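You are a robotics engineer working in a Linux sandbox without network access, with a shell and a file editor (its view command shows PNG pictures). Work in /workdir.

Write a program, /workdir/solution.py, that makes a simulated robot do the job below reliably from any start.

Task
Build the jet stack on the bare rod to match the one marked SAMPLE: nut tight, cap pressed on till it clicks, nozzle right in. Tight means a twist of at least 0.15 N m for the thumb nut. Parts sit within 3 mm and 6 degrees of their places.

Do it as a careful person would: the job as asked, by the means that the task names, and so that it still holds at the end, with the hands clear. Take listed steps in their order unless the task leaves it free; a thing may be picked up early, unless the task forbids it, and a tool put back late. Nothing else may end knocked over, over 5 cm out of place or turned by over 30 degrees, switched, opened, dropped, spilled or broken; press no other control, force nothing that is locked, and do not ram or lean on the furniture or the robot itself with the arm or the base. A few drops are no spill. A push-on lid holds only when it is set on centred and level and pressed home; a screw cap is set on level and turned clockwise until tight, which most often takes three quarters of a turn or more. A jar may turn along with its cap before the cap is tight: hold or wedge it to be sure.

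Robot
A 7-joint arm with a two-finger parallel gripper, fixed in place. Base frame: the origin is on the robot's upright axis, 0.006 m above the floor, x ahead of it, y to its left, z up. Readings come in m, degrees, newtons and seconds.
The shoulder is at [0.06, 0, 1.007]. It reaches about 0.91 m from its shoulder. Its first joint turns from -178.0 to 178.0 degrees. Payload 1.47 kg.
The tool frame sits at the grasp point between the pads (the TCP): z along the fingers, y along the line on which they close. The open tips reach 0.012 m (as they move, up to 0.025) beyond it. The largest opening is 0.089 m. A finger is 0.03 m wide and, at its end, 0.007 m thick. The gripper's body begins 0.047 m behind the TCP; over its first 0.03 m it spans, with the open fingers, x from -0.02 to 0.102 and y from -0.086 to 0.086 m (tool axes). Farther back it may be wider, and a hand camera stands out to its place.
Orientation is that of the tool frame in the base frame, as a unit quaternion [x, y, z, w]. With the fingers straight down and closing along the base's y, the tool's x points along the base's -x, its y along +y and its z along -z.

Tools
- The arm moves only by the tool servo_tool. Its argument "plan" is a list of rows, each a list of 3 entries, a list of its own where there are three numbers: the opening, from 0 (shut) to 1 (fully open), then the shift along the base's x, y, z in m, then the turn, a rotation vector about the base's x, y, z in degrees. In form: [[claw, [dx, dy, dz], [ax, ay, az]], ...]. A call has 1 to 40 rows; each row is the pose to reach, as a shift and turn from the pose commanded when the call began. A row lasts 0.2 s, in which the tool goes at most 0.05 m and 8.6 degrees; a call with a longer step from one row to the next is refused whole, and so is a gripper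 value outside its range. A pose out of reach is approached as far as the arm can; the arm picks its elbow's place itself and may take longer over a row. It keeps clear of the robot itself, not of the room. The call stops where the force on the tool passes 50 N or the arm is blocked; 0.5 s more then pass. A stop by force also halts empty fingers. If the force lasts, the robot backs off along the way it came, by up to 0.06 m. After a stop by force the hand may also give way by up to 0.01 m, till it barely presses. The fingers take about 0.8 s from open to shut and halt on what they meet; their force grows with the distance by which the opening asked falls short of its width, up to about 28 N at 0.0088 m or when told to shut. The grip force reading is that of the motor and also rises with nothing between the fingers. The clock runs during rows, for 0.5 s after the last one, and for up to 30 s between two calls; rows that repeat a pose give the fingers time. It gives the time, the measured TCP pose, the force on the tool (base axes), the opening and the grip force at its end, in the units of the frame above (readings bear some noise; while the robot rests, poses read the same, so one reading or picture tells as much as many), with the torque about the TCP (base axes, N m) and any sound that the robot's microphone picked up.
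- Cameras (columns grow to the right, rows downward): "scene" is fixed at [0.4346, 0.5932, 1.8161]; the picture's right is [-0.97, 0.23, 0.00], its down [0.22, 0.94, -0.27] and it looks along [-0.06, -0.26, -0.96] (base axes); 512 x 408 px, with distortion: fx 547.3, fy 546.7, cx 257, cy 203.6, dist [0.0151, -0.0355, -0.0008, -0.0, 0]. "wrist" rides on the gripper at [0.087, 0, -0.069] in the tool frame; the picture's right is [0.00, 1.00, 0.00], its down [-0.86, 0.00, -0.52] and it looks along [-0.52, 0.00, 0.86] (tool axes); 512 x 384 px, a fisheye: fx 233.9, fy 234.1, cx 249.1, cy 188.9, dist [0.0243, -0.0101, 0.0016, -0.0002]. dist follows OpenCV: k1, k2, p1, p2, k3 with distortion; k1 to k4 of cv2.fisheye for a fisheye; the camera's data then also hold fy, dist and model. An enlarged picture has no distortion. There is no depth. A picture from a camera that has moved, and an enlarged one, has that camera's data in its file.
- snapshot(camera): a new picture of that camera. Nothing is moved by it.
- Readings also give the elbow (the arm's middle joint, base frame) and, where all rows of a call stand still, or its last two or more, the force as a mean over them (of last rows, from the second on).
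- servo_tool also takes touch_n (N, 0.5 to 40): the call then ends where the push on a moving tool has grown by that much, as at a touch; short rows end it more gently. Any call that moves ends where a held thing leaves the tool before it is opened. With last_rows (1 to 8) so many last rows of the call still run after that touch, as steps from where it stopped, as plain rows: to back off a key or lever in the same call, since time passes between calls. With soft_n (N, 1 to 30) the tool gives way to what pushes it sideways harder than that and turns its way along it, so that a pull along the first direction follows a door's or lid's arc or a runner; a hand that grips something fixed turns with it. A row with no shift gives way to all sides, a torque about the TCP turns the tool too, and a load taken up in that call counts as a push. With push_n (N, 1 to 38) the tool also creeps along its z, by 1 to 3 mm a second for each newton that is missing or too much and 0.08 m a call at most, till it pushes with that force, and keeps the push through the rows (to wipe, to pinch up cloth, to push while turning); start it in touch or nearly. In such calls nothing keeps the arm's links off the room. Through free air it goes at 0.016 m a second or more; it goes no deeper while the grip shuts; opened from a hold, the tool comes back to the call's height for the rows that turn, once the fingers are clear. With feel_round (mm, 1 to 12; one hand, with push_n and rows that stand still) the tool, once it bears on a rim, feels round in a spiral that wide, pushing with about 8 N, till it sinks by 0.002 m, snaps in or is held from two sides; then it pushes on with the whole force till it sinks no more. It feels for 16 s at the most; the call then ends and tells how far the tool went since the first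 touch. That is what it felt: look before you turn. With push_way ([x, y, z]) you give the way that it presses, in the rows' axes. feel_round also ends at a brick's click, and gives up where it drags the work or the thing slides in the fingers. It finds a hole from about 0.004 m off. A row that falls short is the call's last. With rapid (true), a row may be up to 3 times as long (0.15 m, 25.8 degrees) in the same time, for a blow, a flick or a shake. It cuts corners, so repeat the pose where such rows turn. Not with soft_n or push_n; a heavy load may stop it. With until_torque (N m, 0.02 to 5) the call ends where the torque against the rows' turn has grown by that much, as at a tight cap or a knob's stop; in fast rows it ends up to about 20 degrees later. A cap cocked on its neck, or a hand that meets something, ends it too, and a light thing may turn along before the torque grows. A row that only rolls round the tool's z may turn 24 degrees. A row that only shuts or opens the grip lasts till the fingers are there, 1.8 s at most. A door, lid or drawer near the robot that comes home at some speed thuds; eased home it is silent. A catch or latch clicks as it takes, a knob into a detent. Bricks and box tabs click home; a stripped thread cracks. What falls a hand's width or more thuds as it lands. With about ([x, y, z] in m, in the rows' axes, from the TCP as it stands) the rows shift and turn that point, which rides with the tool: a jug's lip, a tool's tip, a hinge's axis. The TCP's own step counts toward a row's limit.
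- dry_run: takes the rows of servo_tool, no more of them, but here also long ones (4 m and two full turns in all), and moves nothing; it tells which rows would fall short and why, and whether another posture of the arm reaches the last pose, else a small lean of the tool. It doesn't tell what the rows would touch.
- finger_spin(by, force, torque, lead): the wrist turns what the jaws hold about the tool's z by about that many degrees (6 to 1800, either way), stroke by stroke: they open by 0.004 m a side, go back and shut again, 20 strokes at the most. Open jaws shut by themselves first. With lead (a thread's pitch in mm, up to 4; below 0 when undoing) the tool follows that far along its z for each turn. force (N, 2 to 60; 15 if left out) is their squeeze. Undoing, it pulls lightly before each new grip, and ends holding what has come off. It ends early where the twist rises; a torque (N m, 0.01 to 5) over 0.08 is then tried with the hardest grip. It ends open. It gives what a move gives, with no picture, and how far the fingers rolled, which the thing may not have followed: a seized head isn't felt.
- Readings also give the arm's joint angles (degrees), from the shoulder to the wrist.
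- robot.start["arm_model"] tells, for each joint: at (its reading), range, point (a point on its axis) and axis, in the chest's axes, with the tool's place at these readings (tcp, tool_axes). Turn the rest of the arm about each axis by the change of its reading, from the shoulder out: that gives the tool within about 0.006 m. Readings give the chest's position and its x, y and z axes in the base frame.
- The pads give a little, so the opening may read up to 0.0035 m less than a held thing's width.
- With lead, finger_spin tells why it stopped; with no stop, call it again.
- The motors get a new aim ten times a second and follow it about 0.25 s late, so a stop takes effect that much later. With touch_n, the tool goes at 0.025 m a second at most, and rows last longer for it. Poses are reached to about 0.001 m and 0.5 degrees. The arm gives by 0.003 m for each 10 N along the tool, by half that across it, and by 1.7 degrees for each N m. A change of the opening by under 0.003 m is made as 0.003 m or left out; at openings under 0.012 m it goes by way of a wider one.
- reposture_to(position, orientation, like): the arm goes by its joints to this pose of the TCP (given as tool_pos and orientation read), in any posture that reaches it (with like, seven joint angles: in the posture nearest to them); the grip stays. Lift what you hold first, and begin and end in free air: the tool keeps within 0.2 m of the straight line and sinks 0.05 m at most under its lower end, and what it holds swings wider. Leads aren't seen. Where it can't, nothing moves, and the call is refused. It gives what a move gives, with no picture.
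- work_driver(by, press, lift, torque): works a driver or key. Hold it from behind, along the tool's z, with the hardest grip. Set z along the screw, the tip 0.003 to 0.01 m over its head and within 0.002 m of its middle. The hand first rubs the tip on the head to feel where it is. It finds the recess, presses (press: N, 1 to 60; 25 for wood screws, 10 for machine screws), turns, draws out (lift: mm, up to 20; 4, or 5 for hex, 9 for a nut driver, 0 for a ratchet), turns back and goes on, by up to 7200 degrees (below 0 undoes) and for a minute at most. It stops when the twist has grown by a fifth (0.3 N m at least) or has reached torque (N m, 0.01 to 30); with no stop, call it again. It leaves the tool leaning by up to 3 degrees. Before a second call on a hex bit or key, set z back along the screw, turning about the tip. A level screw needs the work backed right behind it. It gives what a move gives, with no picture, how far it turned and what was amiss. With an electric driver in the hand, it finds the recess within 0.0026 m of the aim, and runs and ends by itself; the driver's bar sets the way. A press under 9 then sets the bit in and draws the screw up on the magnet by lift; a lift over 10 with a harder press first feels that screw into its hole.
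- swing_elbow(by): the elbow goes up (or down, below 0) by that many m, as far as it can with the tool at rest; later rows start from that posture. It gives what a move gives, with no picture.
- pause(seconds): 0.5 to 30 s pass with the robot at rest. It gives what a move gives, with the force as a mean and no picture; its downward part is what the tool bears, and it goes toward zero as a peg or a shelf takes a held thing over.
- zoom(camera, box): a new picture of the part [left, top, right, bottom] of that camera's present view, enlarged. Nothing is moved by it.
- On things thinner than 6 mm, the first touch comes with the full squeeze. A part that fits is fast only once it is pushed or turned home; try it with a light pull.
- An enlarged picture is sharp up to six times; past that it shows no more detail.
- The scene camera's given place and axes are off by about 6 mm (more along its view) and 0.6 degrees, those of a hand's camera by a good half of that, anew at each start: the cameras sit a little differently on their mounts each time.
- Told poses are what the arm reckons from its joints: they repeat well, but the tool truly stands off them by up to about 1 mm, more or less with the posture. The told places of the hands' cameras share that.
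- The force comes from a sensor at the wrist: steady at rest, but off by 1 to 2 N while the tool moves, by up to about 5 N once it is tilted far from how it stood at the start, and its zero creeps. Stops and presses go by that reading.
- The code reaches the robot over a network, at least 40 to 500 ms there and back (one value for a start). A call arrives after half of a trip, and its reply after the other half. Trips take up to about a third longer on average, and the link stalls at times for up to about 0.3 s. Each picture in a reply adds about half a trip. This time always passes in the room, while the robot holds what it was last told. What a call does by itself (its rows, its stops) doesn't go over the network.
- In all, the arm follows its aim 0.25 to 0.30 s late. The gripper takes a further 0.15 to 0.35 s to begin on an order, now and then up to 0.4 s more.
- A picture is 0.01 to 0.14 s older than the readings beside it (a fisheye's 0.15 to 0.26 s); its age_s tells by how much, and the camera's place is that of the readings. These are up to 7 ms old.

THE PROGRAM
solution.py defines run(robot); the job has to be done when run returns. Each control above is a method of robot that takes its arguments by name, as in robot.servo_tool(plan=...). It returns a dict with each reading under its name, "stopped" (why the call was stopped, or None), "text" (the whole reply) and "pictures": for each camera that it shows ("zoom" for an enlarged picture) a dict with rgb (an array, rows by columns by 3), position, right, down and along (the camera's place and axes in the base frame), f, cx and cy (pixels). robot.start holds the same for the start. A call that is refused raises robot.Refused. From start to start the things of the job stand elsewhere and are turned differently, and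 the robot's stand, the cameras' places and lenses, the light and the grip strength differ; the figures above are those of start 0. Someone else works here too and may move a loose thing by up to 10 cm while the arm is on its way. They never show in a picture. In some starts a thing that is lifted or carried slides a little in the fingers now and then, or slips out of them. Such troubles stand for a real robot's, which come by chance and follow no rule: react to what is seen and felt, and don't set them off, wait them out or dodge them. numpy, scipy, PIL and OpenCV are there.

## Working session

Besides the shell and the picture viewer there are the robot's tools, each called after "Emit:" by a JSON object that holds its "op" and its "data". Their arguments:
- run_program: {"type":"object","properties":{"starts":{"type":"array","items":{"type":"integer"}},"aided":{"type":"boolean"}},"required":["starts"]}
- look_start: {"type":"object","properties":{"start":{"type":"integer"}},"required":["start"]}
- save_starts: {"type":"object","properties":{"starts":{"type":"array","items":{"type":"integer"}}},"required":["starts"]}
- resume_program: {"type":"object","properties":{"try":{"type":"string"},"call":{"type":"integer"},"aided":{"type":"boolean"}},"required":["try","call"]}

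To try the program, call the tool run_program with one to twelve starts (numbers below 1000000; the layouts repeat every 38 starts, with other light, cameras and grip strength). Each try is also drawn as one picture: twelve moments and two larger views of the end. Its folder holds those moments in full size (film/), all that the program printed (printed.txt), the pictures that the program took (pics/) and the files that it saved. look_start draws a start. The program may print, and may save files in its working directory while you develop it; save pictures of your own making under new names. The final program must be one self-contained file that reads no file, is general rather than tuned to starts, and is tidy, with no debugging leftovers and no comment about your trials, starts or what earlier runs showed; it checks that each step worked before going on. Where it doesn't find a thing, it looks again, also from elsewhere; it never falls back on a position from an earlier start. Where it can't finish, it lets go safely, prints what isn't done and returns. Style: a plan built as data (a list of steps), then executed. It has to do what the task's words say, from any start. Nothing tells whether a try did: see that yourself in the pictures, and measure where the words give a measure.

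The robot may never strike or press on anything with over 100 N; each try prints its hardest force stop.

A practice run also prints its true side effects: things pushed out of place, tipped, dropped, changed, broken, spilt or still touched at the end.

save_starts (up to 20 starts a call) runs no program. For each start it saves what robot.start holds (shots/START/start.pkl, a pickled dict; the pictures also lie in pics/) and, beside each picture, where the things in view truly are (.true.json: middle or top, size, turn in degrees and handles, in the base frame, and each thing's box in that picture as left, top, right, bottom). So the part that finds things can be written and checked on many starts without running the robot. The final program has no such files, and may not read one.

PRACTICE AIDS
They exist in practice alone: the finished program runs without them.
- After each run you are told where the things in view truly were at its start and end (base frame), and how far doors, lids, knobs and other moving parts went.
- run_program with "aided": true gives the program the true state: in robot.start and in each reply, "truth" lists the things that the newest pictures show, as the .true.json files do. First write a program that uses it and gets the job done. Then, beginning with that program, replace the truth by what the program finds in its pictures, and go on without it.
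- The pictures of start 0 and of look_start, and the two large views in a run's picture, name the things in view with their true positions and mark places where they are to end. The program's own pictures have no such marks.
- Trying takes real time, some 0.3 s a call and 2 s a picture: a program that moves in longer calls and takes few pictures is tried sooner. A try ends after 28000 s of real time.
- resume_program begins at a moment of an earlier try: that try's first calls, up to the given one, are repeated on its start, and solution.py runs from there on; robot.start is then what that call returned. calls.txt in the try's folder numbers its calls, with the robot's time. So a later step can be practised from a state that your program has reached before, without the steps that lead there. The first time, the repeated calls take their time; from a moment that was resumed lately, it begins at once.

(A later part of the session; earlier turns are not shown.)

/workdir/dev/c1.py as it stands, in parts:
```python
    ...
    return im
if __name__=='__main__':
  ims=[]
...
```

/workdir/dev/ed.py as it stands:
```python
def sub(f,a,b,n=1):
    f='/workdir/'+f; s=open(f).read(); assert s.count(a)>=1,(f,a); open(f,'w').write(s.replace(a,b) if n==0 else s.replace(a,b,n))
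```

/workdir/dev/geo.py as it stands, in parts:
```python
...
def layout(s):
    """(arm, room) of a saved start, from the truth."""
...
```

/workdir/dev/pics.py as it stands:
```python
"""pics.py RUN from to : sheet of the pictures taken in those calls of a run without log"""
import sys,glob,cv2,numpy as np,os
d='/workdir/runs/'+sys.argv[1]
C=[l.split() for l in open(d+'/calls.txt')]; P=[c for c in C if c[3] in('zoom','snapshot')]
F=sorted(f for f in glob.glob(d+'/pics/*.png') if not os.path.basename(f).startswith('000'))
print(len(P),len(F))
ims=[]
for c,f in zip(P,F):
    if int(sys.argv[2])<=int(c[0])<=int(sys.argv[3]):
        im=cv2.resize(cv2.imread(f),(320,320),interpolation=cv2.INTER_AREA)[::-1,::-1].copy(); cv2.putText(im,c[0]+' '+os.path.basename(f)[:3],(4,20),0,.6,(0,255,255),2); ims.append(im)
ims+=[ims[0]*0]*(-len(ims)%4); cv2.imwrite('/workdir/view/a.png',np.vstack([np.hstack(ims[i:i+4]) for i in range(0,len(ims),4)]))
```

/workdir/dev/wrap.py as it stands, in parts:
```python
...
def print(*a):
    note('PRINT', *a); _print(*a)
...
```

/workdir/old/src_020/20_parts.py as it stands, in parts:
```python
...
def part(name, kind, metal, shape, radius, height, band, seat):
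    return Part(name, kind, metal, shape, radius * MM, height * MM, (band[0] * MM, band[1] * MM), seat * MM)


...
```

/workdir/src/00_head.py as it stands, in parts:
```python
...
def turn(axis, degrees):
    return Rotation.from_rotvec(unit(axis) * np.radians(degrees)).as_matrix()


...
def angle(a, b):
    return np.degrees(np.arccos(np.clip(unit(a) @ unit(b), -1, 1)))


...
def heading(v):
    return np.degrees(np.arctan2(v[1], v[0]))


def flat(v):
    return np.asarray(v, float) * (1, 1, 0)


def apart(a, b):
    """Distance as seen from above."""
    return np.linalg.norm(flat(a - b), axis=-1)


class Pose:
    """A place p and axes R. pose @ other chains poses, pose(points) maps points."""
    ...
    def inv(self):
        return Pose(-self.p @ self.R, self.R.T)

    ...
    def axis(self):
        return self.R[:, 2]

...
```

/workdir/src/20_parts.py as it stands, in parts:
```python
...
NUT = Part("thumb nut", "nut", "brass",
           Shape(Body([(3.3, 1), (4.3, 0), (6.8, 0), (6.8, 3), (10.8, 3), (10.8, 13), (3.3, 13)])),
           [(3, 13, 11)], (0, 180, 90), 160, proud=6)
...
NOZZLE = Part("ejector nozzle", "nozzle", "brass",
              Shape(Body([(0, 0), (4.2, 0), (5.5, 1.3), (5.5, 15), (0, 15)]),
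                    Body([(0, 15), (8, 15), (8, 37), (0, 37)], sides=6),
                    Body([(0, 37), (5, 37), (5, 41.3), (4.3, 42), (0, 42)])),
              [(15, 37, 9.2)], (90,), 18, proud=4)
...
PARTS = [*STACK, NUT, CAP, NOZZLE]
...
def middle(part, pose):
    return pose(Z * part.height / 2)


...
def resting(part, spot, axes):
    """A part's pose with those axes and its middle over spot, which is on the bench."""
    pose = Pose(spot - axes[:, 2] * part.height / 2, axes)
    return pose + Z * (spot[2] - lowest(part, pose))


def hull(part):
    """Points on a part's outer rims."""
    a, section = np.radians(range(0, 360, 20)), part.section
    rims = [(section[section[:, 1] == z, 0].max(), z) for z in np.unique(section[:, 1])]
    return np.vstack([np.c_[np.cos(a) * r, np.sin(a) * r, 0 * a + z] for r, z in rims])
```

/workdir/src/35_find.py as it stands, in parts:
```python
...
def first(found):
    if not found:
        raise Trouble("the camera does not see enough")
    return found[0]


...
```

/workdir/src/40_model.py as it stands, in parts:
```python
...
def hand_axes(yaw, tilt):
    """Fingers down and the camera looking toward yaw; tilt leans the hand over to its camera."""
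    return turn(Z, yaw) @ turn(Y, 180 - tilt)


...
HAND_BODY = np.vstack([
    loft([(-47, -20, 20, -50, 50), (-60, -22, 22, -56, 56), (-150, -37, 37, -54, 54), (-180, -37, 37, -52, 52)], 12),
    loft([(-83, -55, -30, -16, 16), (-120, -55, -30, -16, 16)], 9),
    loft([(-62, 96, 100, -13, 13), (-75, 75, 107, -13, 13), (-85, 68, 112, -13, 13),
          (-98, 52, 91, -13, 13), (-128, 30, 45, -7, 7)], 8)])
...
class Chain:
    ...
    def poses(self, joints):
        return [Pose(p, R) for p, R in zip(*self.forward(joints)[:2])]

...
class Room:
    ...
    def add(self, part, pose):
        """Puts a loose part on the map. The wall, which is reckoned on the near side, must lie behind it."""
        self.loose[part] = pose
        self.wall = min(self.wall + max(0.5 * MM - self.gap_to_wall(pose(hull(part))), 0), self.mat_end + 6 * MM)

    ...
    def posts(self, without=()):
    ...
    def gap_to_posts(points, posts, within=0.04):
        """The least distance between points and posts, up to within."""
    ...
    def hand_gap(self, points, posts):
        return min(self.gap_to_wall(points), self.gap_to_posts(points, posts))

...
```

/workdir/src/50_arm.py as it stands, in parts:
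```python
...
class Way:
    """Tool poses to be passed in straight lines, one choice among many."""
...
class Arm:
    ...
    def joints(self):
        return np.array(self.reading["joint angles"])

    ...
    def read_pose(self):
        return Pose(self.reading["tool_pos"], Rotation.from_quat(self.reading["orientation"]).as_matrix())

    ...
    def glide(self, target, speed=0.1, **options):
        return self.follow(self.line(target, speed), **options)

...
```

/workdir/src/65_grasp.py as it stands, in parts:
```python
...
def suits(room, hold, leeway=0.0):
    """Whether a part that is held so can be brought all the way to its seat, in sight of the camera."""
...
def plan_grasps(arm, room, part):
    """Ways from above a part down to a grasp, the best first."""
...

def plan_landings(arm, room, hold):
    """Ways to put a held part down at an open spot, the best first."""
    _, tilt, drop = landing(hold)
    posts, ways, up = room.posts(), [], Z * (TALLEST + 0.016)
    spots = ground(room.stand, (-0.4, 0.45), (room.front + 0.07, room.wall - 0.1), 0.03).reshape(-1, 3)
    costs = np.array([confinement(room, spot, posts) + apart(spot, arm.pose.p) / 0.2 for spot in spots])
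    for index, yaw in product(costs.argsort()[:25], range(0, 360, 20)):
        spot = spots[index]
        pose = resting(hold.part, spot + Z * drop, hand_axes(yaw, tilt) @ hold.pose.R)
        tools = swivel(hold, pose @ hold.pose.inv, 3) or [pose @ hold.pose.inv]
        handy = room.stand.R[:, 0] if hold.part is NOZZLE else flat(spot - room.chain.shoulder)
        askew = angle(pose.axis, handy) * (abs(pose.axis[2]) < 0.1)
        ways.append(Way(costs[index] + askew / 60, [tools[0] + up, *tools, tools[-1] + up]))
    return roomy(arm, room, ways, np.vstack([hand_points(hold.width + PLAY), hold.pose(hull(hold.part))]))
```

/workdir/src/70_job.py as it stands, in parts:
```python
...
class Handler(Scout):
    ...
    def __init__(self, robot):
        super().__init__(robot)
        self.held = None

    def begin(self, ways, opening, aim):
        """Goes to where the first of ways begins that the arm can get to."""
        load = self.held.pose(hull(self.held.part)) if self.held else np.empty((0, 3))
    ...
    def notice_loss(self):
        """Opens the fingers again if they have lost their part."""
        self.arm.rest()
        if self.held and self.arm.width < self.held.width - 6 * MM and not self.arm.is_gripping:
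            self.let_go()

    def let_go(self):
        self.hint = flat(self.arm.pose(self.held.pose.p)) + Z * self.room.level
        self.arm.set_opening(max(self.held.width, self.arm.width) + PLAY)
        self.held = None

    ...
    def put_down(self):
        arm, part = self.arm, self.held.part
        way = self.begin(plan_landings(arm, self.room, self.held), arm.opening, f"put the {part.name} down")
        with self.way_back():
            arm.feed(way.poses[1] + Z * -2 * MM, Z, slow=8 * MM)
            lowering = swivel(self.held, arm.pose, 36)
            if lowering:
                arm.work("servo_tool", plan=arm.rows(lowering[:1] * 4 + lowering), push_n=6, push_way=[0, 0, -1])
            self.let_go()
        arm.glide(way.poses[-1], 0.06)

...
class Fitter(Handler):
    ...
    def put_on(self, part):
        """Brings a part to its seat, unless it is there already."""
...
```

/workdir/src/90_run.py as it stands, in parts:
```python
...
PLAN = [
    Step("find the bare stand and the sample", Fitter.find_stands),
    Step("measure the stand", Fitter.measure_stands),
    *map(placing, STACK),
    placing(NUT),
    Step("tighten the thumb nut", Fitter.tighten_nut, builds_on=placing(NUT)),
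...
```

View /workdir/view/a.png

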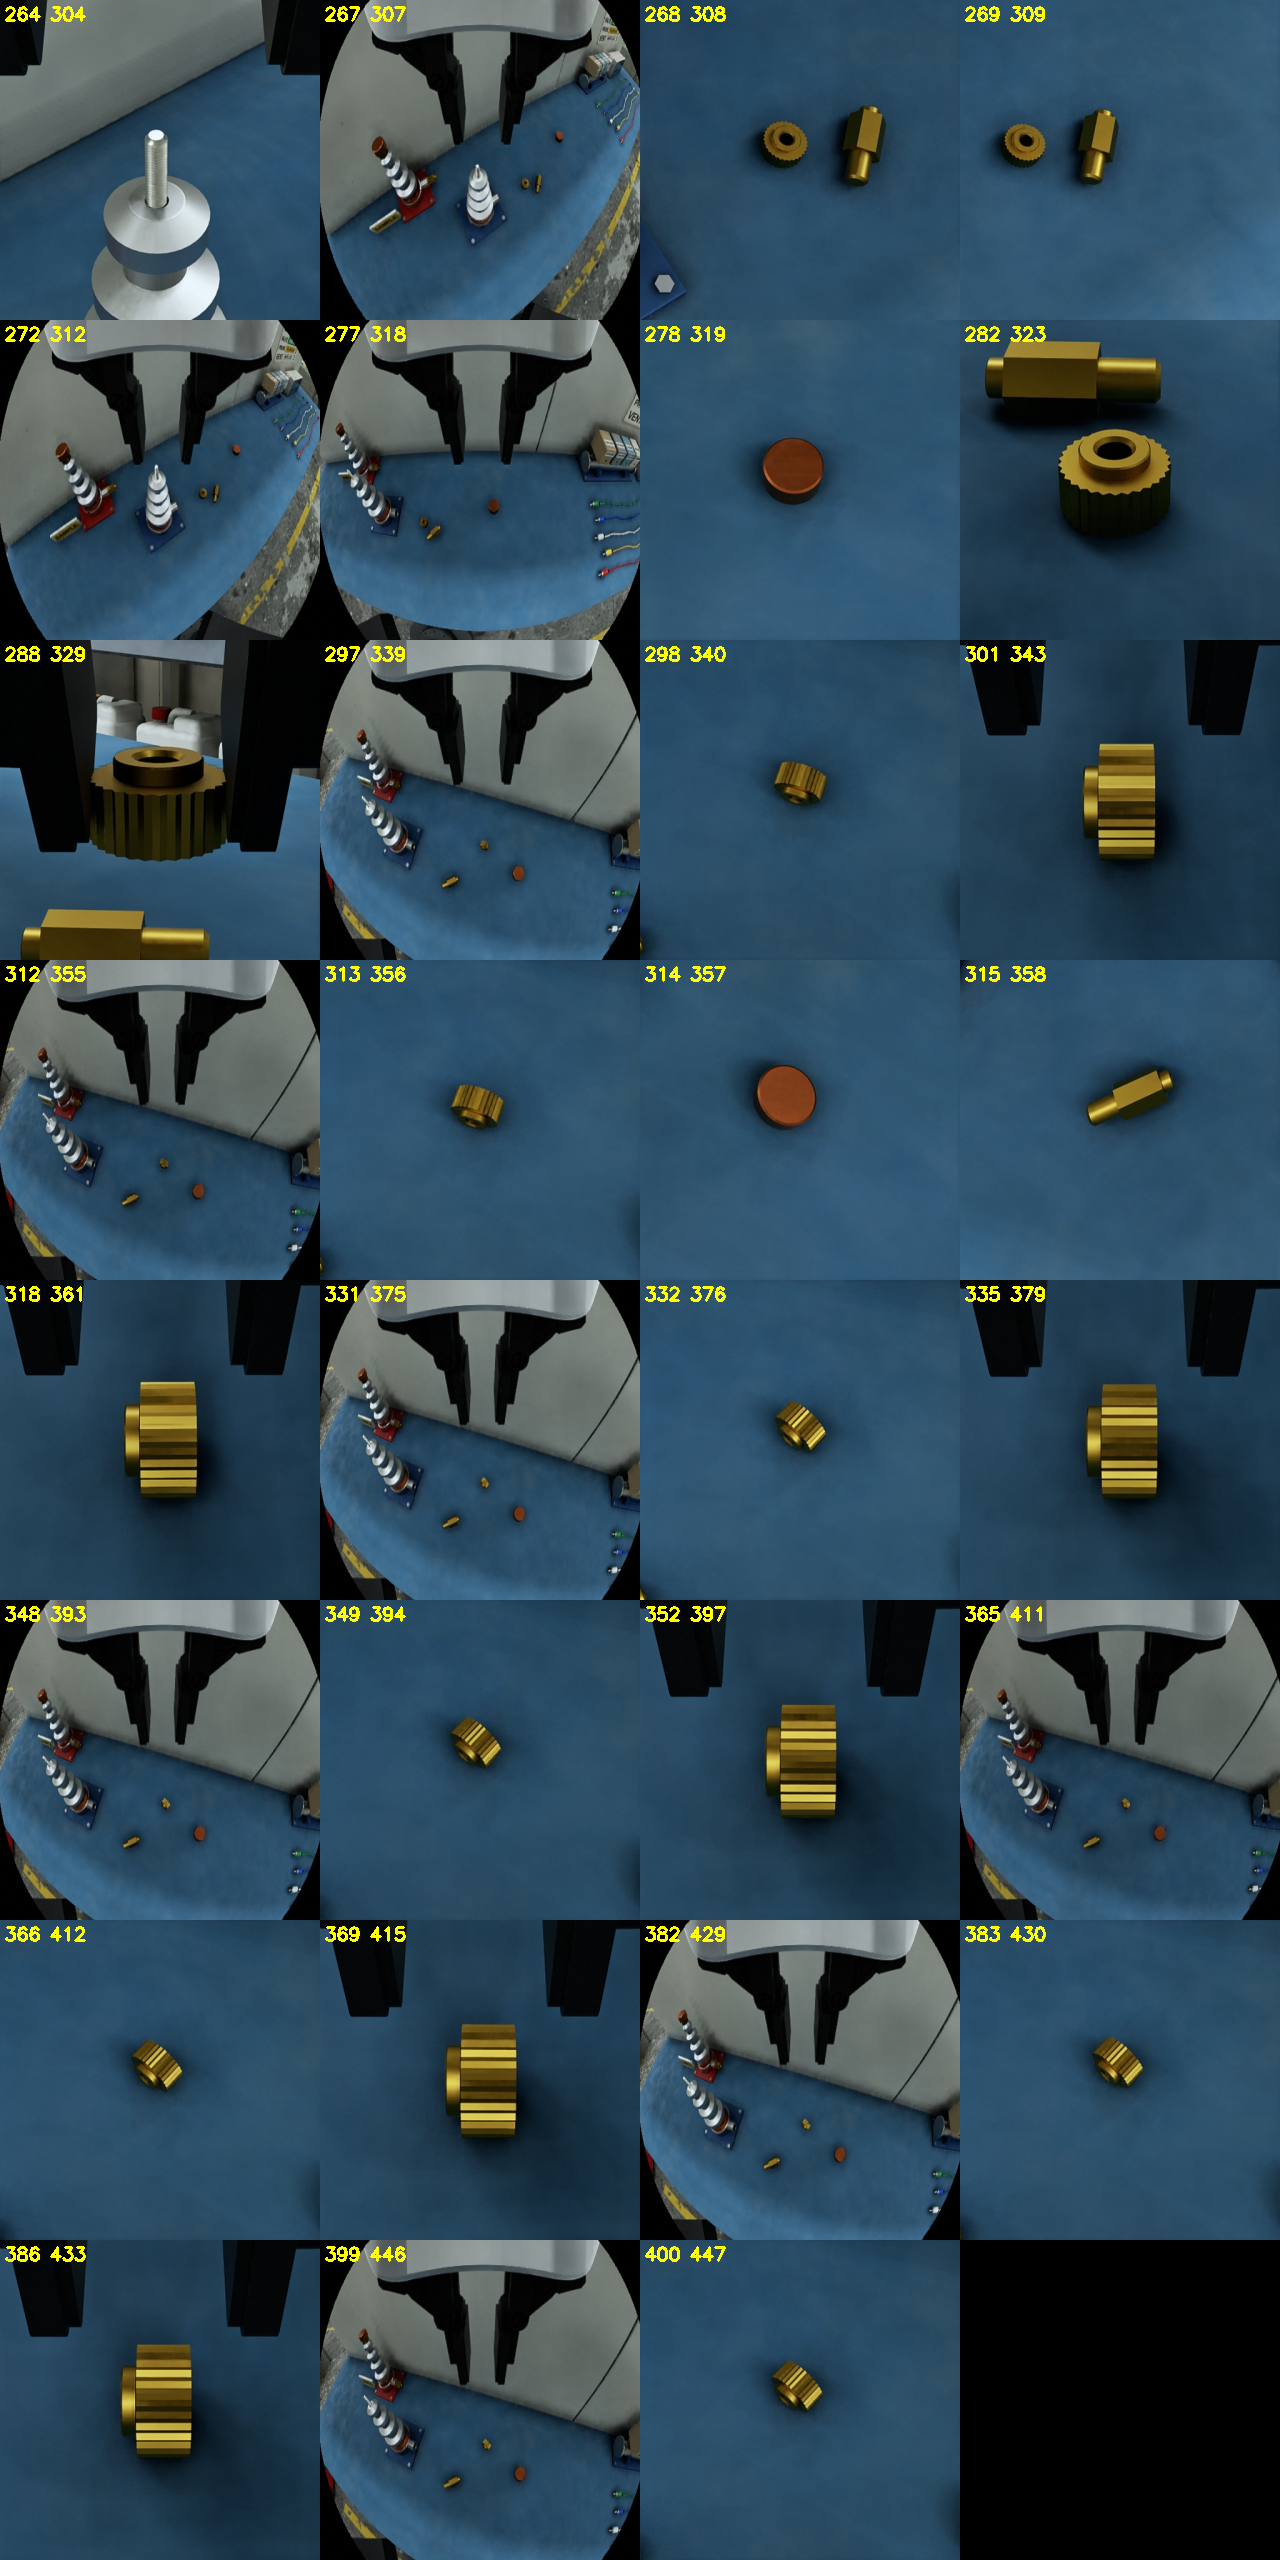

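```bash
cd /workdir && cat dev/mc.py; cat dev/mk_lay.py; cat dev/ed.py; cat dev/x_drop.py; nproc
```

```text
exec(open('/workdir/dev/geo.py').read())
import time
rng=np.random.default_rng(int(sys.argv[1])); t0=time.time(); n=0
while time.time()-t0<float(sys.argv[2]):
    s=rng.integers(38); k=rng.integers(12); p=PARTS[k]; arm,room=layout(s)
    for q in PARTS[:k]: room.loose.pop(q,None); room.built.append(q)
    room.loose.pop(p,None); lean=rng.choice([l for l in p.leans if not(p.kind=='skirt' and l in(142,90))]); yaw=rng.uniform(0,360)
    mode=rng.choice(['wall','stand','any'])
    x,y=(rng.uniform(-.4,.45),rng.uniform(.13,.2)) if mode=='wall' else rng.uniform(-.1,.1,2) if mode=='stand' else (rng.uniform(-.45,.5),rng.uniform(-.2,.17))
    pose=resting(p,room.stand((x,y,0)),room.stand.R@turn(Z,yaw)@turn(Y,lean)); g=room.gap_to_wall(pose(hull(p)))+3*MM
    if g<0: pose=pose+room.back*g
    if room.gap_to_posts(np.vstack([pose(hull(p)),middle(p,pose)]),room.posts())<=0: continue
    room.add(p,pose); n+=1; t1=time.time(); w=plan_grasps(arm,room,p)
    if w and w[0].gap>3e-3: print('ok',mode,flush=True); continue
    nd=[]
    print('BAD',mode,s,p.name,lean,'yaw %.0f'%(yaw%180),(room.stand.inv(middle(p,pose))[:2]*1e3).round(),'reach %.0f'%(apart(pose.p,arm.chain.shoulder)*1e3),'grasp',w and '%.1f'%(w[0].gap*1e3),'t%.0f'%(time.time()-t1),flush=True)
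exec(open('/workdir/dev/geo.py').read())
note=lambda *a:None
L={}
for s in range(38):
    d=pickle.load(open(f'/workdir/shots/{s}/start.pkl','rb')); import json
    T={}
    for f in glob.glob(f'/workdir/shots/{s}/pics/*.true.json'): T.update({t['name']:t for t in json.load(open(f))['things']})
    v=View(d['pictures']['wrist']); z=T['splash ring']['foot_top_z'][0]
    a,b=spot_stands(v,z); st=upright(fit_stand(v,STAND,Pose(a,turn(Z,heading(b-a)-140)),.04,range(-10,11,5),np.arange(-20,21,5)*MM))
    D=[]
    for p in PARTS[:-1]:
        if p.name not in T: continue
        c=np.array(T[p.name]['centre']); g=c.copy(); g[2]=st.p[2]
        m,pose=fit_resting(v,p,[resting(p,g,np.eye(3))],.015)
        if m>.6: D.append(c-middle(p,pose))
    yaw=heading(st.R[:,0])
    st=Pose(st.p+np.median(D,0),turn(Z,yaw)); st.p[2]=z
    L[s]=dict(p=st.p,yaw=yaw,T=T); print(s,(st.p*1e3).round(),round(yaw,1),len(D),len(T),end=' | ')
pickle.dump(L,open('/workdir/dev/lay2.pkl','wb'))
def sub(f,a,b,n=1):
    f='/workdir/'+f; s=open(f).read(); assert s.count(a)>=1,(f,a); open(f,'w').write(s.replace(a,b) if n==0 else s.replace(a,b,n))
# practice-only: lets each part fall once in mid-carry
_call0, _bring0 = Arm.call, Fitter.bring_to_stand
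_DROP = dict(done=set(), row=None, rng=None)
def _bring(self):
    if _DROP['rng'] is None: _DROP['rng'] = np.random.default_rng(int(abs(self.room.stand.p.sum()) * 1e7))
    globals()['_print'] = lambda *a: None
    if self.held.part not in _DROP['done'] and _DROP['rng'].random() < 0.7:
        _DROP['row'] = int(_DROP['rng'].integers(3, 9))
    _DROP['done'].add(self.held.part)
    try: _bring0(self)
    finally: _DROP['row'] = None
def _call(self, control, **k):
    n = _DROP['row']
    if n is None or control != 'servo_tool' or len(k['plan']) <= n + 1: return _call0(self, control, **k)
    _DROP['row'] = None; claw = k['plan'][0][0]
    plan = [[min(r[0] + 0.17, 1) if i >= n - 3 else r[0], r[1], r[2]] for i, r in enumerate(k['plan'][:n + 1])]
    _call0(self, control, plan=plan); note('DROP', len(self.robot.rec) - 1)
    _call0(self, control, plan=[[claw, [0, 0, 0], [0, 0, 0]]])
    return 'stopped: the held thing left the tool'
Arm.call, Fitter.bring_to_stand = _call, _bring
2
```

```bash
cd /workdir && cat dev/geo.py; cat > dev/loop.py <<'EOF'
"""offline: chains of regrasps from a fallen part till a hold suits"""
exec(open('/workdir/dev/geo.py').read())
import time
def chain(s,p,lean,xy,yaw,verbose=True):
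    arm,room=layout(s)
    for q in PARTS[:PARTS.index(p)]: room.loose.pop(q,None); room.built.append(q)
    room.loose.pop(p,None)
    pose=resting(p,room.stand((*xy,0)),room.stand.R@turn(Z,yaw)@turn(Y,lean))
    if room.gap_to_posts(np.vstack([pose(hull(p)),middle(p,pose)]),room.posts())<=0: return None
    out=[]
    for i in range(6):
        room.add(p,pose); w=plan_grasps(arm,room,p)
        d='(%s lean %.0f hd %.0f)'%((room.stand.inv(middle(p,pose))[:2]*1e3).round(),angle(pose.axis,Z),heading(room.stand.R.T@pose.axis))
        if not w: return out+[d+' NOGRASP']
        h=w[0].hold; out.append(d+' t%d%s'%(h.tilt,'' if h.square else 'F')); room.loose.pop(p); arm.pose=w[0].poses[0]; arm.reading['joint angles']=w[0].postures[0]
        if suits(room,h): return out
        l=plan_landings(arm,room,h)
        if not l: return out+['NOLANDING']
        pose=l[0].poses[1]@h.pose; a=angle(pose.axis,Z); g=middle(p,pose); g[2]=room.level
        ln=0 if p.kind=='skirt' and a<90 else min(list(p.leans)+[180]*(p.kind=='tube'),key=lambda x:abs(x-a)); ln=0 if p.kind=='tube' and ln==180 else ln
        pose=resting(p,g,turn(Z,heading(pose.axis))@turn(Y,ln))
    return out+['LOOP']
if __name__=='__main__':
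    if len(sys.argv)<2: print(*chain(83%38,NUT,180,(.11,-.04),0),sep='\n')
    else:
        rng=np.random.default_rng(int(sys.argv[1])); t0=time.time()
        while time.time()-t0<float(sys.argv[2]):
            s=rng.integers(38); p=PARTS[rng.choice([0,1,2,3,4,5,6,7,8,9,9,9,10,10,10,11])]; lean=rng.choice(p.leans[1:] or p.leans); xy=(round(rng.uniform(-.3,.35),3),round(rng.uniform(-.17,.13),3)); yaw=int(rng.uniform(0,360))
            c=chain(s,p,lean,xy,yaw)
            if c: print(len(c),s,p.name,lean,xy,yaw,'|',' > '.join(c),flush=True)
EOF
OMP_NUM_THREADS=1 python dev/loop.py
```

```text
import pickle,glob,sys
for f in sorted(glob.glob('/workdir/src/*.py')): exec(compile(open(f).read(),f,'exec'))
def note(*a): a and print(*[round(float(x),3) if isinstance(x,(float,np.floating)) else x for x in a])
np.set_printoptions(precision=2,suppress=True,linewidth=170)
CORR=Pose().nudged(np.array([-1.24,.55,5.44,.12,1.31,-.33])*1e-3)
try: CORR=Pose().nudged(np.load('/workdir/dev/corr0.npy'))
except Exception: pass
def V(r,n): return View(pickle.load(open(glob.glob(f'/workdir/runs/{r:03d}_*/{n}.pkl')[0],'rb')),CORR)
def draw(v,shape,pose,gap=None,k=1):
    P,_=shape.edges(pose.inv(v.pose.p),gap or 9*v.pixel_size(pose.p)); im=cv2.resize(v.rgb[:,:,::-1].astype(np.uint8),None,fx=k,fy=k,interpolation=cv2.INTER_CUBIC)
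    for u in (v.project(pose(P))+.5)*k-.5: cv2.circle(im,tuple(np.round(np.clip(u,-99,9999)*16).astype(int)),10,(0,255,0),-1,cv2.LINE_AA,4)
    return im[::-1,::-1].copy()
def sheet(ims,cols,name='a',S=None):
    if S: ims=[cv2.resize(i,(S,int(S*ims[0].shape[0]/ims[0].shape[1])),interpolation=cv2.INTER_AREA) for i in ims]
    ims=ims+[ims[0]*0]*(-len(ims)%cols); cv2.imwrite(f'/workdir/view/{name}.png',np.vstack([np.hstack(ims[i:i+cols]) for i in range(0,len(ims),cols)]))
def geofit(views,build,x0,free=None,blurs=(8,6,4,3,2,1.5,1,1,.8),handeye=False,jit=0.08):
    """build(x)->(shape,pose); x in mm. Each view may shift a little."""
    x=np.array(x0,float); free=list(range(len(x))) if free is None else free; nv=len(views); sh=np.zeros((nv,3)); he=np.r_[CORR.p,np.radians(rotvec(CORR.R))]*1e3
    def cam(i,sh,he): return (views[i].told@Pose().nudged(he*1e-3))+sh*1e-3
    for b in blurs:
        s,p=build(x); alt=[]
        for j in free:
            y=x.copy(); y[j]+=1e-4; alt.append(build(y))
        Js=[];rs=[];sup=[]
        for i,v in enumerate(views):
            v.pose=cam(i,sh[i],he)
            try: t=Trace(v,s,p,int(3*b))
            except Trouble: continue
            gap=max(5*v.pixel_size(p.p),.6*MM); eye=p.inv(v.pose.p)
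            allp=lambda s:np.vstack([bd.edges(eye,gap)[0] for bd in s.bodies])
            A=allp(s); D={tuple(a):k for k,a in enumerate(A)}; idx=[D[tuple(a)] for a in t.points]
            J=np.zeros((len(idx),len(free)+3*nv+6))
            for k,(s2,p2) in enumerate(alt):
                A2=allp(s2); A2=A2 if len(A2)==len(A) else A
                J[:,k]=((v.project(p2(A2[idx]))-t.pixels)*t.normals).sum(1)/1e-4
            for k in range(3): J[:,len(free)+3*i+k]=t.across(p,cam(i,sh[i]+np.eye(3)[k]*1e-3,he))/1e-3
            if handeye:
                for k in range(6): J[:,-6+k]=t.across(p,cam(i,sh[i],he+np.eye(6)[k]*1e-3))/1e-3
            r,w=t.nearest(np.zeros(len(idx)),b); sup.append(w.sum()/t.length.sum()); w=np.sqrt(w)/b/3
            Js.append(J*w[:,None]); rs.append(r*w)
        pr=np.r_[[0.01 if j<3 else (b>2.5)*20+.5 for j in free],np.ones(3*nv)/jit,np.ones(6)*.1]
        d=np.linalg.lstsq(np.vstack(Js+[np.diag(pr)]),np.r_[np.concatenate(rs),np.zeros(len(free)),-sh.ravel()/jit,np.zeros(6)],rcond=None)[0]
        x[free]+=d[:len(free)]; sh+=d[len(free):-6].reshape(-1,3); he+=d[-6:]
    for i,v in enumerate(views): v.pose=cam(i,sh[i],he)
    return x,sh,he,np.array(sup)
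import re,os
from PIL import Image
class Rec:
    """A recorded run."""
    def __init__(s,d):
        s.d=glob.glob(f'/workdir/runs/{d}')[0]; s.rec=pickle.load(open(s.d+'/rec.pkl','rb')); s.log=open(s.d+'/log.txt').read().splitlines()
        nums=lambda l:np.array([float(x) for x in re.findall(r'-?\d+\.?\d*(?:e-?\d+)?',l)])
        c=[nums(l) for l in s.log if l.startswith('calib')]
        s.num=dict(zip([i for i,r in enumerate(s.rec) if isinstance(r[2],dict) and r[2]['pictures']],sorted({int(f.split('_')[0]) for f in os.listdir(s.d+'/pics')})))
        s.corr=Pose(); s.start=s.reply(0); s.chain=Chain(s.start)
        s.mount=Pose((.0866,.00014,-.0696),Rotation.from_rotvec([-24.39,-24.38,87.6],degrees=True).as_matrix())
        if c:
            c=c[-1]; s.stand=Pose(c[:3]*MM,turn(Z,c[3])); s.corr=Pose().nudged(np.r_[c[4:7]*MM,np.radians(c[7:10])])
            r=[nums(l) for l in s.log if l.startswith('room ')][-1]
            s.room=Room(s.chain,s.stand,s.stand@Pose((-.15,.125,0)),r[-2],r[-1])
        s.truth={t['name']:t for t in s.rec[0][2].get('truth',[])}
    def reply(s,i):
        r=dict(s.rec[i][2]); r['pictures']={k:dict(v,rgb=np.array(Image.open(f'{s.d}/pics/{s.num[i]:03d}_{k}.png').convert('RGB'))) for k,v in r['pictures'].items()}; return r
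    def view(s,i):
        p=s.reply(i)['pictures']; v=View(p.get('zoom') or p.get('wrist'),s.corr); v.tool=v.told@s.mount.inv
        v.width=w=[r[2]['width'] for r in s.rec[:i+1] if isinstance(r[2],dict) and 'width' in r[2]][-1]
        v.screens.append(lambda P:behind_hand(v.tool,w,v.pose.p,P,0)); return v
    def tagged(s,tag):
        out=[];last=None
        for l in s.log:
            m=re.match(r'  #(\d+) (zoom|snapshot)',l)
            if m: last=int(m[1])
            elif l.startswith(tag): out.append((last,l[len(tag):].strip()))
        return out
def bgr(v): return v.rgb[::-1,::-1,::-1].astype(np.uint8).copy()
def label(im,t): cv2.putText(im,str(t),(4,22),0,0.7,(0,255,255),2); return im
def layout(s):
    """(arm, room) of a saved start, from the truth."""
    import types
    L=pickle.load(open('/workdir/dev/lay2.pkl','rb'))[s]; d=pickle.load(open(f'/workdir/shots/{s}/start.pkl','rb'))
    arm=Arm(types.SimpleNamespace(start=d)); st=Pose(L['p'],turn(Z,L['yaw'])); room=Room(arm.chain,st,st@Pose((-.15,.125,0)),-.216,.177)
    for p in PARTS:
        t=L['T'].get(p.name)
        if t: room.add(p,resting(p,np.r_[t['centre'][:2],st.p[2]],turn(Z,t['yaw'])@turn(Y,90) if p is NOZZLE else np.eye(3)))
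    return arm,room
([110. -40.] lean 180 hd -0) t-66
([260. -26.] lean 90 hd -7) t-59
```

```bash
cd /workdir && export OMP_NUM_THREADS=1; (python dev/loop.py 1 500 > /tmp/l1.txt & python dev/loop.py 2 500 > /tmp/l2.txt; wait); cat /tmp/l1.txt /tmp/l2.txt | cut -d' ' -f1 | sort | uniq -c; grep -hE "LOOP|NO|^[4-9]" /tmp/l1.txt /tmp/l2.txt | cut -c1-260
```

```text
     76 1
    128 2
     56 3
      2 4
4 22 thumb nut 180 (0.034, 0.067) 359 | ([34. 67.] lean 180 hd -1) t0 > ([230. -86.] lean 180 hd 109) t-59 > ([ 230. -116.] lean 90 hd 129) t20 > ([ 230. -116.] lean 0 hd 0) t0
4 2 thumb nut 90 (0.173, 0.102) 97 | ([173. 102.] lean 90 hd 97) t16 > ([170.  64.] lean 90 hd 96) t0F > ([200.  34.] lean 90 hd 66) t0 > ([260. -26.] lean 0 hd 0) t0
```

```bash
cd /workdir && python dev/build.py n=3
```

```text
1907 lines
```

Emit:
{"op": "run_program", "data": {"starts": [83], "aided": true}}

```text
start 83: the program ran to its end; ended at 273 s after 103 calls; force stops 0; side effects: none; picture: runs/043_start83/film.png
truly, at the start (base frame, m): splash ring middle [0.022, 0.531, 0.741], turned -135.0 degrees; widest chimney middle [-0.055, 0.579, 0.752], turned -138.0 degrees; widest skirt middle [0.485, 0.417, 0.746], turned -136.0 degrees; wide chimney middle [0.201, 0.252, 0.75], turned 59.0 degrees; wide skirt middle [0.077, 0.377, 0.746], turned -82.0 degrees; narrow chimney middle [0.156, 0.445, 0.749], turned 81.0 degrees; narrow skirt middle [0.383, 0.413, 0.746], turned 87.0 degrees; narrowest chimney middle [0.211, 0.512, 0.748], turned 15.0 degrees; narrowest skirt middle [0.119, 0.525, 0.743], turned 88.0 degrees; ejector nozzle middle [0.391, 0.298, 0.744], turned 7.0 degrees; thumb nut middle [0.527, 0.212, 0.743], turned -95.0 degrees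; cold cap middle [0.557, 0.263, 0.743], turned 49.0 degrees
truly, at the end (base frame, m): splash ring middle [0.022, 0.531, 0.741], turned -135.0 degrees; widest chimney middle [0.265, 0.416, 0.782], turned -163.0 degrees; widest skirt middle [0.485, 0.417, 0.746], turned -136.0 degrees; wide chimney middle [0.201, 0.252, 0.75], turned 59.0 degrees; wide skirt middle [0.077, 0.377, 0.746], turned -82.0 degrees; narrow chimney middle [0.156, 0.445, 0.749], turned 81.0 degrees; narrow skirt middle [0.383, 0.413, 0.746], turned 87.0 degrees; narrowest chimney middle [0.211, 0.512, 0.748], turned 15.0 degrees; narrowest skirt middle [0.119, 0.525, 0.743], turned 88.0 degrees; ejector nozzle middle [0.391, 0.298, 0.744], turned 7.0 degrees; thumb nut middle [0.527, 0.212, 0.743], turned -95.0 degrees; cold cap middle [0.557, 0.263, 0.743], turned 49.0 degrees
Could not put the widest chimney in its place: the widest chimney is not in the fingers
The stack is built: nut tight, cap clicked on, nozzle right in.
```

```bash
cd /workdir && grep -E "MARK|^calib|^room" runs/043_start83/log.txt; python dev/pics.py 042_start83 655 760
```

```text
MARK 3 3
calib [265.09 415.62 736.  ] -32.2256 [-1.59  1.27  2.31] [-0.23 -0.16  0.12] 0.3948
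room [-150.07  125.02    0.  ] [ 0.    0.   -0.08] -0.218 0.176
MARK 23 23
MARK 57 57
200 200
```

View /workdir/view/a.png

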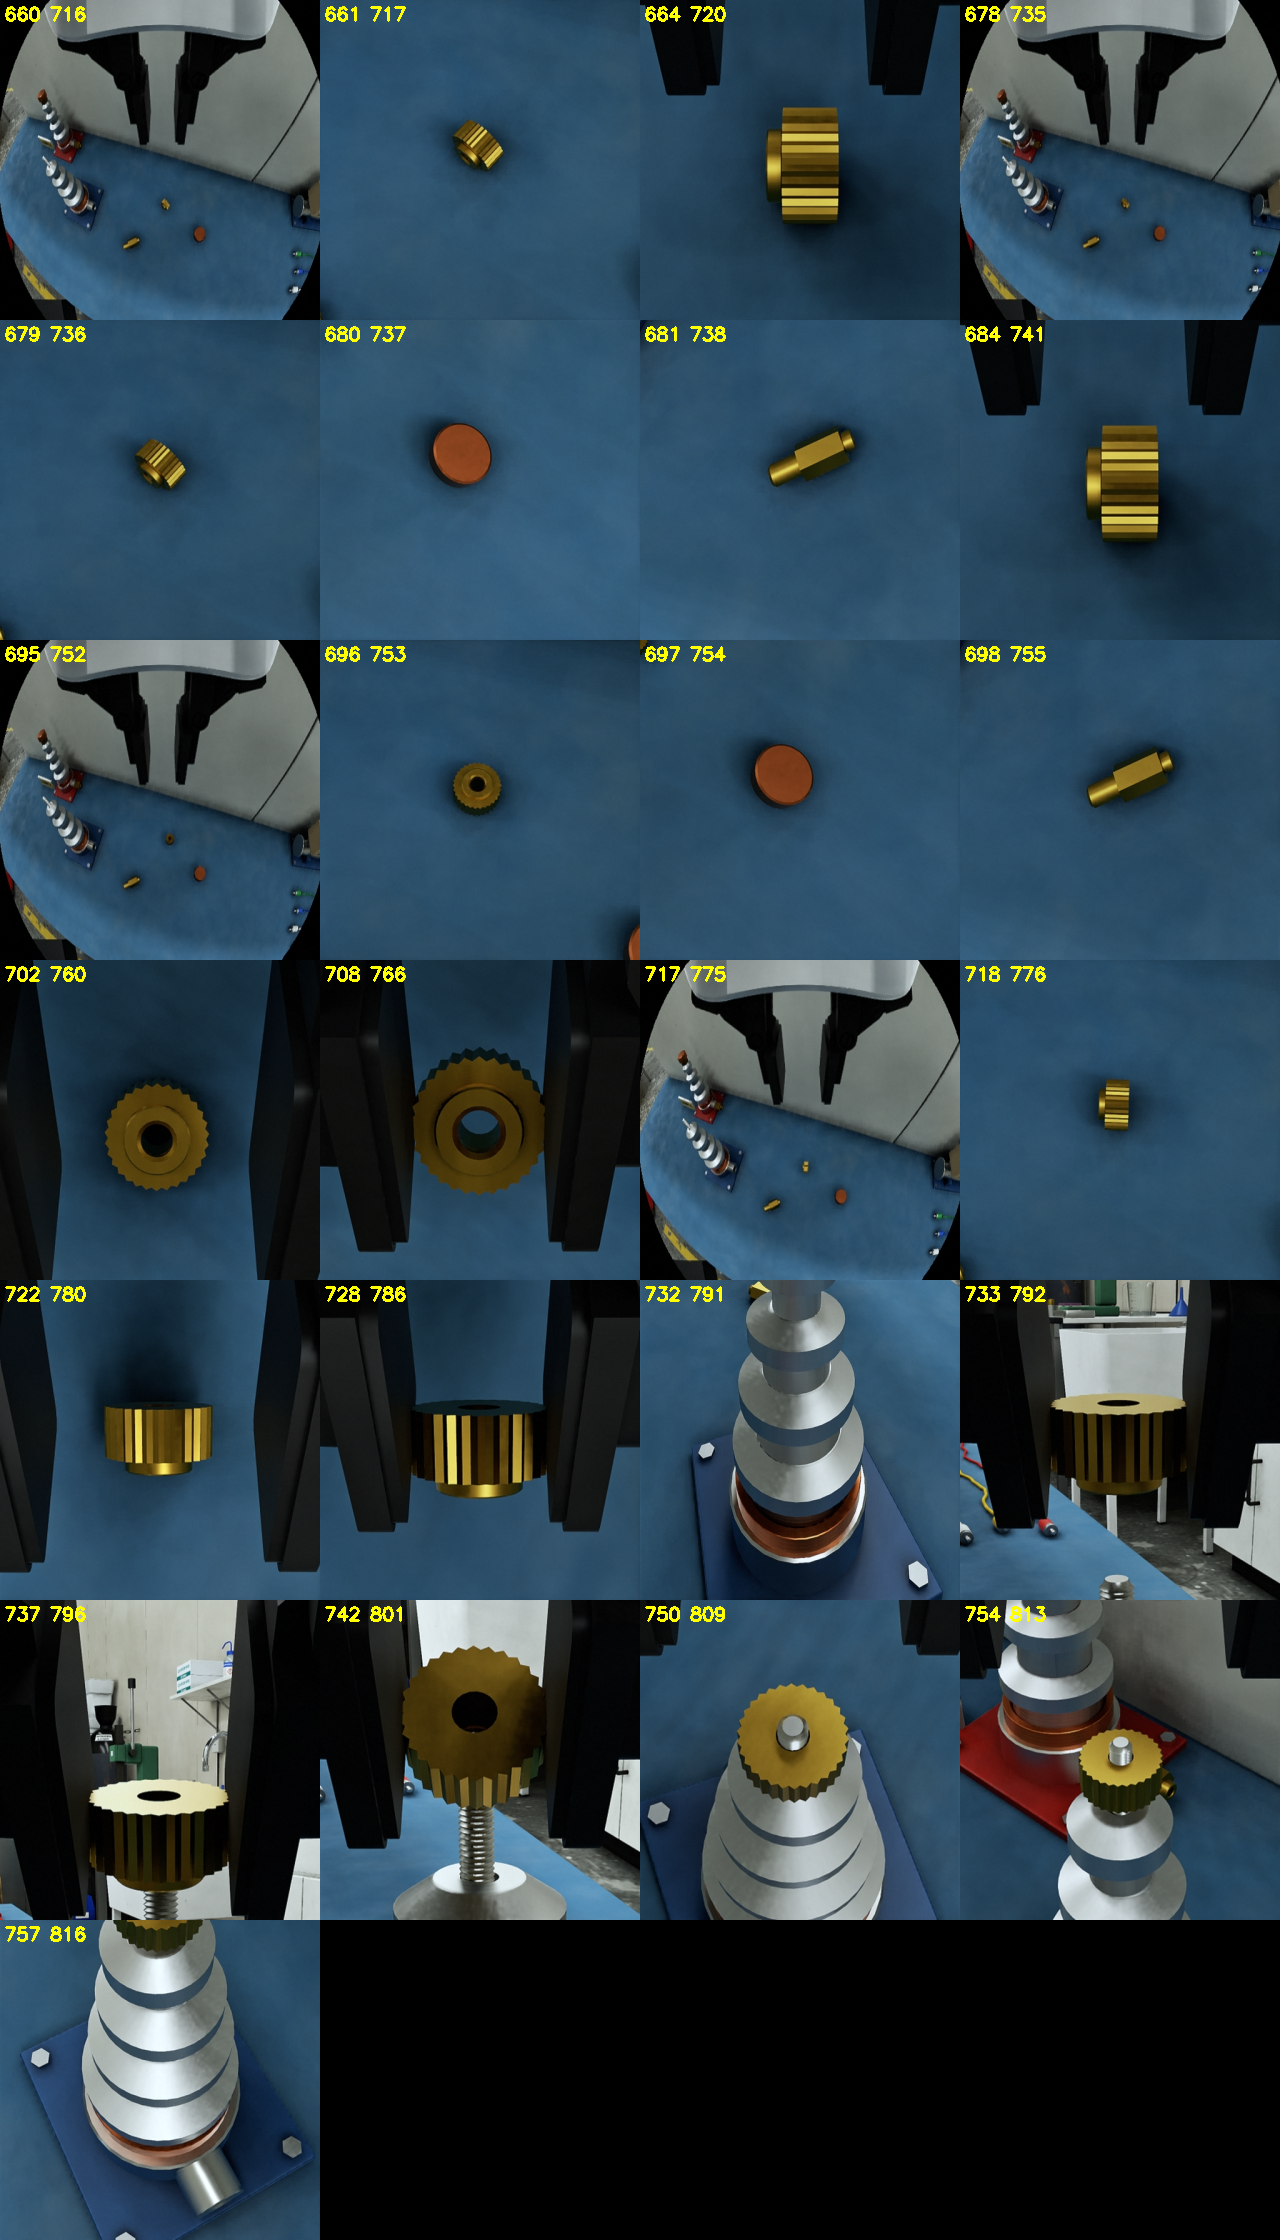

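```bash
cd /workdir && cat > /tmp/t.py <<'EOF'
__name__='x'
exec(open('/workdir/dev/loop.py').read())
for xy in ((.23,.032),(.23,.062),(.2,.032),(.2,.062)):
  for yaw in (70,90):
    print(*chain(7,NUT,90,xy,yaw),sep=' > ',flush=True)
EOF
OMP_NUM_THREADS=1 python /tmp/t.py
```

```text
Traceback (most recent call last):
  File "/tmp/t.py", line 2, in <module>
    exec(open('/workdir/dev/loop.py').read())
    ~~~~^^^^^^^^^^^^^^^^^^^^^^^^^^^^^^^^^^^^^
  File "<string>", line 2, in <module>
  File "<string>", line 2, in <module>
  File "/workdir/src/90_run.py", line 5, in <module>
    @dataclass
     ^^^^^^^^^
AttributeError: 'NoneType' object has no attribute '__dict__'. Did you mean: '__dir__'?
```

```bash
cd /workdir && cat > /tmp/t.py <<'EOF'
exec(open('/workdir/dev/loop.py').read().split("if __name__")[0])
for xy in ((.23,.032),(.23,.062),(.2,.032),(.2,.062)):
  for yaw in (70,90):
    print(*chain(7,NUT,90,xy,yaw),sep=' > ',flush=True)
EOF
OMP_NUM_THREADS=1 python /tmp/t.py
```

```text
([230.  32.] lean 90 hd 70) t0 > ([230.  34.] lean 0 hd 0) t0
([230.  32.] lean 90 hd 90) t0 > ([230.  34.] lean 0 hd 0) t0
([230.  62.] lean 90 hd 70) t0F > ([230.  64.] lean 90 hd 63) t0F > ([230.  64.] lean 90 hd 63) t0F > ([230.  64.] lean 90 hd 63) t0F > ([230.  64.] lean 90 hd 63) t0F > ([230.  64.] lean 90 hd 63) t0F > LOOP
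([230.  62.] lean 90 hd 90) t0F > ([230.  64.] lean 90 hd 63) t0F > ([230.  64.] lean 90 hd 63) t0F > ([230.  64.] lean 90 hd 63) t0F > ([230.  64.] lean 90 hd 63) t0F > ([230.  64.] lean 90 hd 63) t0F > LOOP
([200.  32.] lean 90 hd 70) t0 > ([230.  34.] lean 0 hd 0) t0
([200.  32.] lean 90 hd 90) t0 > ([230.  34.] lean 0 hd 0) t0
([200.  62.] lean 90 hd 70) t0F > ([200.  64.] lean 90 hd 83) t0F > ([200.  64.] lean 90 hd 83) t0F > ([200.  64.] lean 90 hd 83) t0F > ([200.  64.] lean 90 hd 83) t0F > ([200.  64.] lean 90 hd 83) t0F > LOOP
([200.  62.] lean 90 hd 90) t0F > ([200.  64.] lean 90 hd 83) t0F > ([200.  64.] lean 90 hd 83) t0F > ([200.  64.] lean 90 hd 83) t0F > ([200.  64.] lean 90 hd 83) t0F > ([200.  64.] lean 90 hd 83) t0F > LOOP
```

```bash
cd /workdir && cat > /tmp/e.py <<'EOF'
exec(open('/workdir/dev/ed.py').read())
sub('src/65_grasp.py','''def plan_landings(arm, room, hold):
    """Ways to put a held part down at an open spot, the best first."""
''','''def awkwardness(room, part, pose, posts):
    """How badly a part that is laid on its side lies for the next grasp."""
    if abs(pose.axis[2]) > 0.1:
        return 0
    if part is NOZZLE:
        return angle(pose.axis, room.stand.R[:, 0]) / 60
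    tool = Pose(middle(part, pose), hand_axes(heading(-pose.axis), 20)) @ Pose(Z * -0.02)
    cramped = room.hand_gap(tool(HAND_BODY), posts) < 0.015
    return angle(pose.axis, flat(pose.p - room.chain.shoulder)) / 60 + 3 * cramped


def plan_landings(arm, room, hold, used=()):
    """Ways to put a held part down at an open spot, the best first. Spots that were used for it count as worse."""
''')
sub('src/65_grasp.py','''for spot in spots])
    for index''','''for spot in spots])
    costs += 0.3 * sum(apart(spots, spot) < 0.05 for spot in used) ** 2
    for index''')
sub('src/65_grasp.py','''        handy = room.stand.R[:, 0] if hold.part is NOZZLE else flat(spot - room.chain.shoulder)
        askew = angle(pose.axis, handy) * (abs(pose.axis[2]) < 0.1)
        ways.append(Way(costs[index] + askew / 60, [tools[0] + up, *tools, tools[-1] + up]))
''','''        cost = costs[index] + awkwardness(room, hold.part, pose, posts)
        ways.append(Way(cost, [tools[0] + up, *tools, tools[-1] + up]))
''')
sub('src/65_grasp.py','''        spot = spots[index]
        pose = resting(hold.part, spot + Z * drop,''','''        pose = resting(hold.part, spots[index] + Z * drop,''')
sub('src/70_job.py','''        self.held = None

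    def begin''','''        self.held = None
        self.landings = {part: [] for part in PARTS}

    def begin''')
sub('src/70_job.py','''        way = self.begin(plan_landings(arm, self.room, self.held), arm.opening, f"put the {part.name} down")
''','''        ways = plan_landings(arm, self.room, self.held, self.landings[part])
        way = self.begin(ways, arm.opening, f"put the {part.name} down")
''')
sub('src/70_job.py','''            self.let_go()
        arm.glide(way.poses[-1], 0.06)
''','''            self.let_go()
        self.landings[part].append(self.hint)
        arm.glide(way.poses[-1], 0.06)
''')
sub('dev/loop.py','    out=[]\n','    out=[]; used=[]\n')
sub('dev/loop.py','l=plan_landings(arm,room,h)','l=plan_landings(arm,room,h,used)')
sub('dev/loop.py','g[2]=room.level\n','g[2]=room.level; used.append(g)\n')
sub('dev/loop.py','round(rng.uniform(-.17,.13),3)','round(rng.uniform(-.17,.15) if rng.random()<.4 else rng.uniform(.05,.15),3)')
EOF
python /tmp/e.py; export OMP_NUM_THREADS=1; python /tmp/t.py; (python dev/loop.py 3 480 > /tmp/l1.txt & python dev/loop.py 4 480 > /tmp/l2.txt; wait); cat /tmp/l1.txt /tmp/l2.txt | cut -d' ' -f1 | sort | uniq -c; grep -hE "LOOP|NO|^[4-9]" /tmp/l1.txt /tmp/l2.txt | cut -c1-260
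```

```text
([230.  32.] lean 90 hd 70) t0 > ([230.  34.] lean 0 hd 0) t0
([230.  32.] lean 90 hd 90) t0 > ([230.  34.] lean 0 hd 0) t0
([230.  62.] lean 90 hd 70) t0F > ([260. -26.] lean 90 hd 63) t20 > ([320. -56.] lean 0 hd 0) t0
([230.  62.] lean 90 hd 90) t0F > ([260. -26.] lean 90 hd 63) t20 > ([320. -56.] lean 0 hd 0) t0
([200.  32.] lean 90 hd 70) t0 > ([230.  34.] lean 0 hd 0) t0
([200.  32.] lean 90 hd 90) t0 > ([230.  34.] lean 0 hd 0) t0
([200.  62.] lean 90 hd 70) t0F > ([260. -26.] lean 90 hd 63) t20 > ([320. -56.] lean 0 hd 0) t0
([200.  62.] lean 90 hd 90) t0F > ([260. -26.] lean 90 hd 63) t20 > ([320. -56.] lean 0 hd 0) t0
     40 1
     97 2
     59 3
      2 4
4 2 thumb nut 180 (-0.045, 0.088) 334 | ([-45.  88.] lean 180 hd -26) t0 > ([-190.  -56.] lean 180 hd 76) t-59 > ([-250.  -86.] lean 90 hd 56) t20 > ([-310.  -86.] lean 0 hd 0) t0
1 30 cold cap 180 (-0.066, 0.144) 21 | ([-66. 144.] lean 180 hd 21) NOGRASP
4 6 cold cap 180 (-0.062, 0.071) 259 | ([-62.  71.] lean 180 hd -101) t0 > ([-190.  -86.] lean 180 hd -53) t29 > ([-250.  -56.] lean 90 hd 107) t8 > ([-250. -116.] lean 0 hd 0) t0
```

```bash
cd /workdir && cat > /tmp/e.py <<'EOF'
exec(open('/workdir/dev/ed.py').read())
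sub('src/65_grasp.py','''    costs += 0.3 * sum(apart(spots, spot) < 0.05 for spot in used) ** 2
''','''    costs += sum(apart(spots, spot) < 0.05 for spot in used)
''')
sub('src/65_grasp.py','''def plan_landings(arm, room, hold, used=()):
    """Ways to put a held part down at an open spot, the best first. Spots that were used for it count as worse."""''',
'''def plan_landings(arm, room, hold, used):
    """Ways to put a held part down at an open spot, the best first. Spots that were used in vain count as worse."""''')
sub('src/70_job.py','self.landings[part])','self.landings[part][:-1])')
sub('dev/loop.py','h,used)','h,used[:-1])')
EOF
python /tmp/e.py; cat > dev/x_nut.py <<'EOF'
# dev: resume at the nut with another run's state
_once = [1]
def _fresh(f, part):
    if _once:
        _once.pop(); f.arm.pose, f.arm.opening = f.arm.read_pose(), f.arm.width
        f.held = None; f.mapped = False; f.handled = set(PARTS[:10]); f.hint = flat(f.arm.pose.p) + Z * f.room.level
    f.put_on(part)
PLAN[11].action = _fresh
EOF
python dev/build.py dev/x_nut.py 043_start83:57:11
```

```text
resume 043_start83 call 57
1931 lines
```

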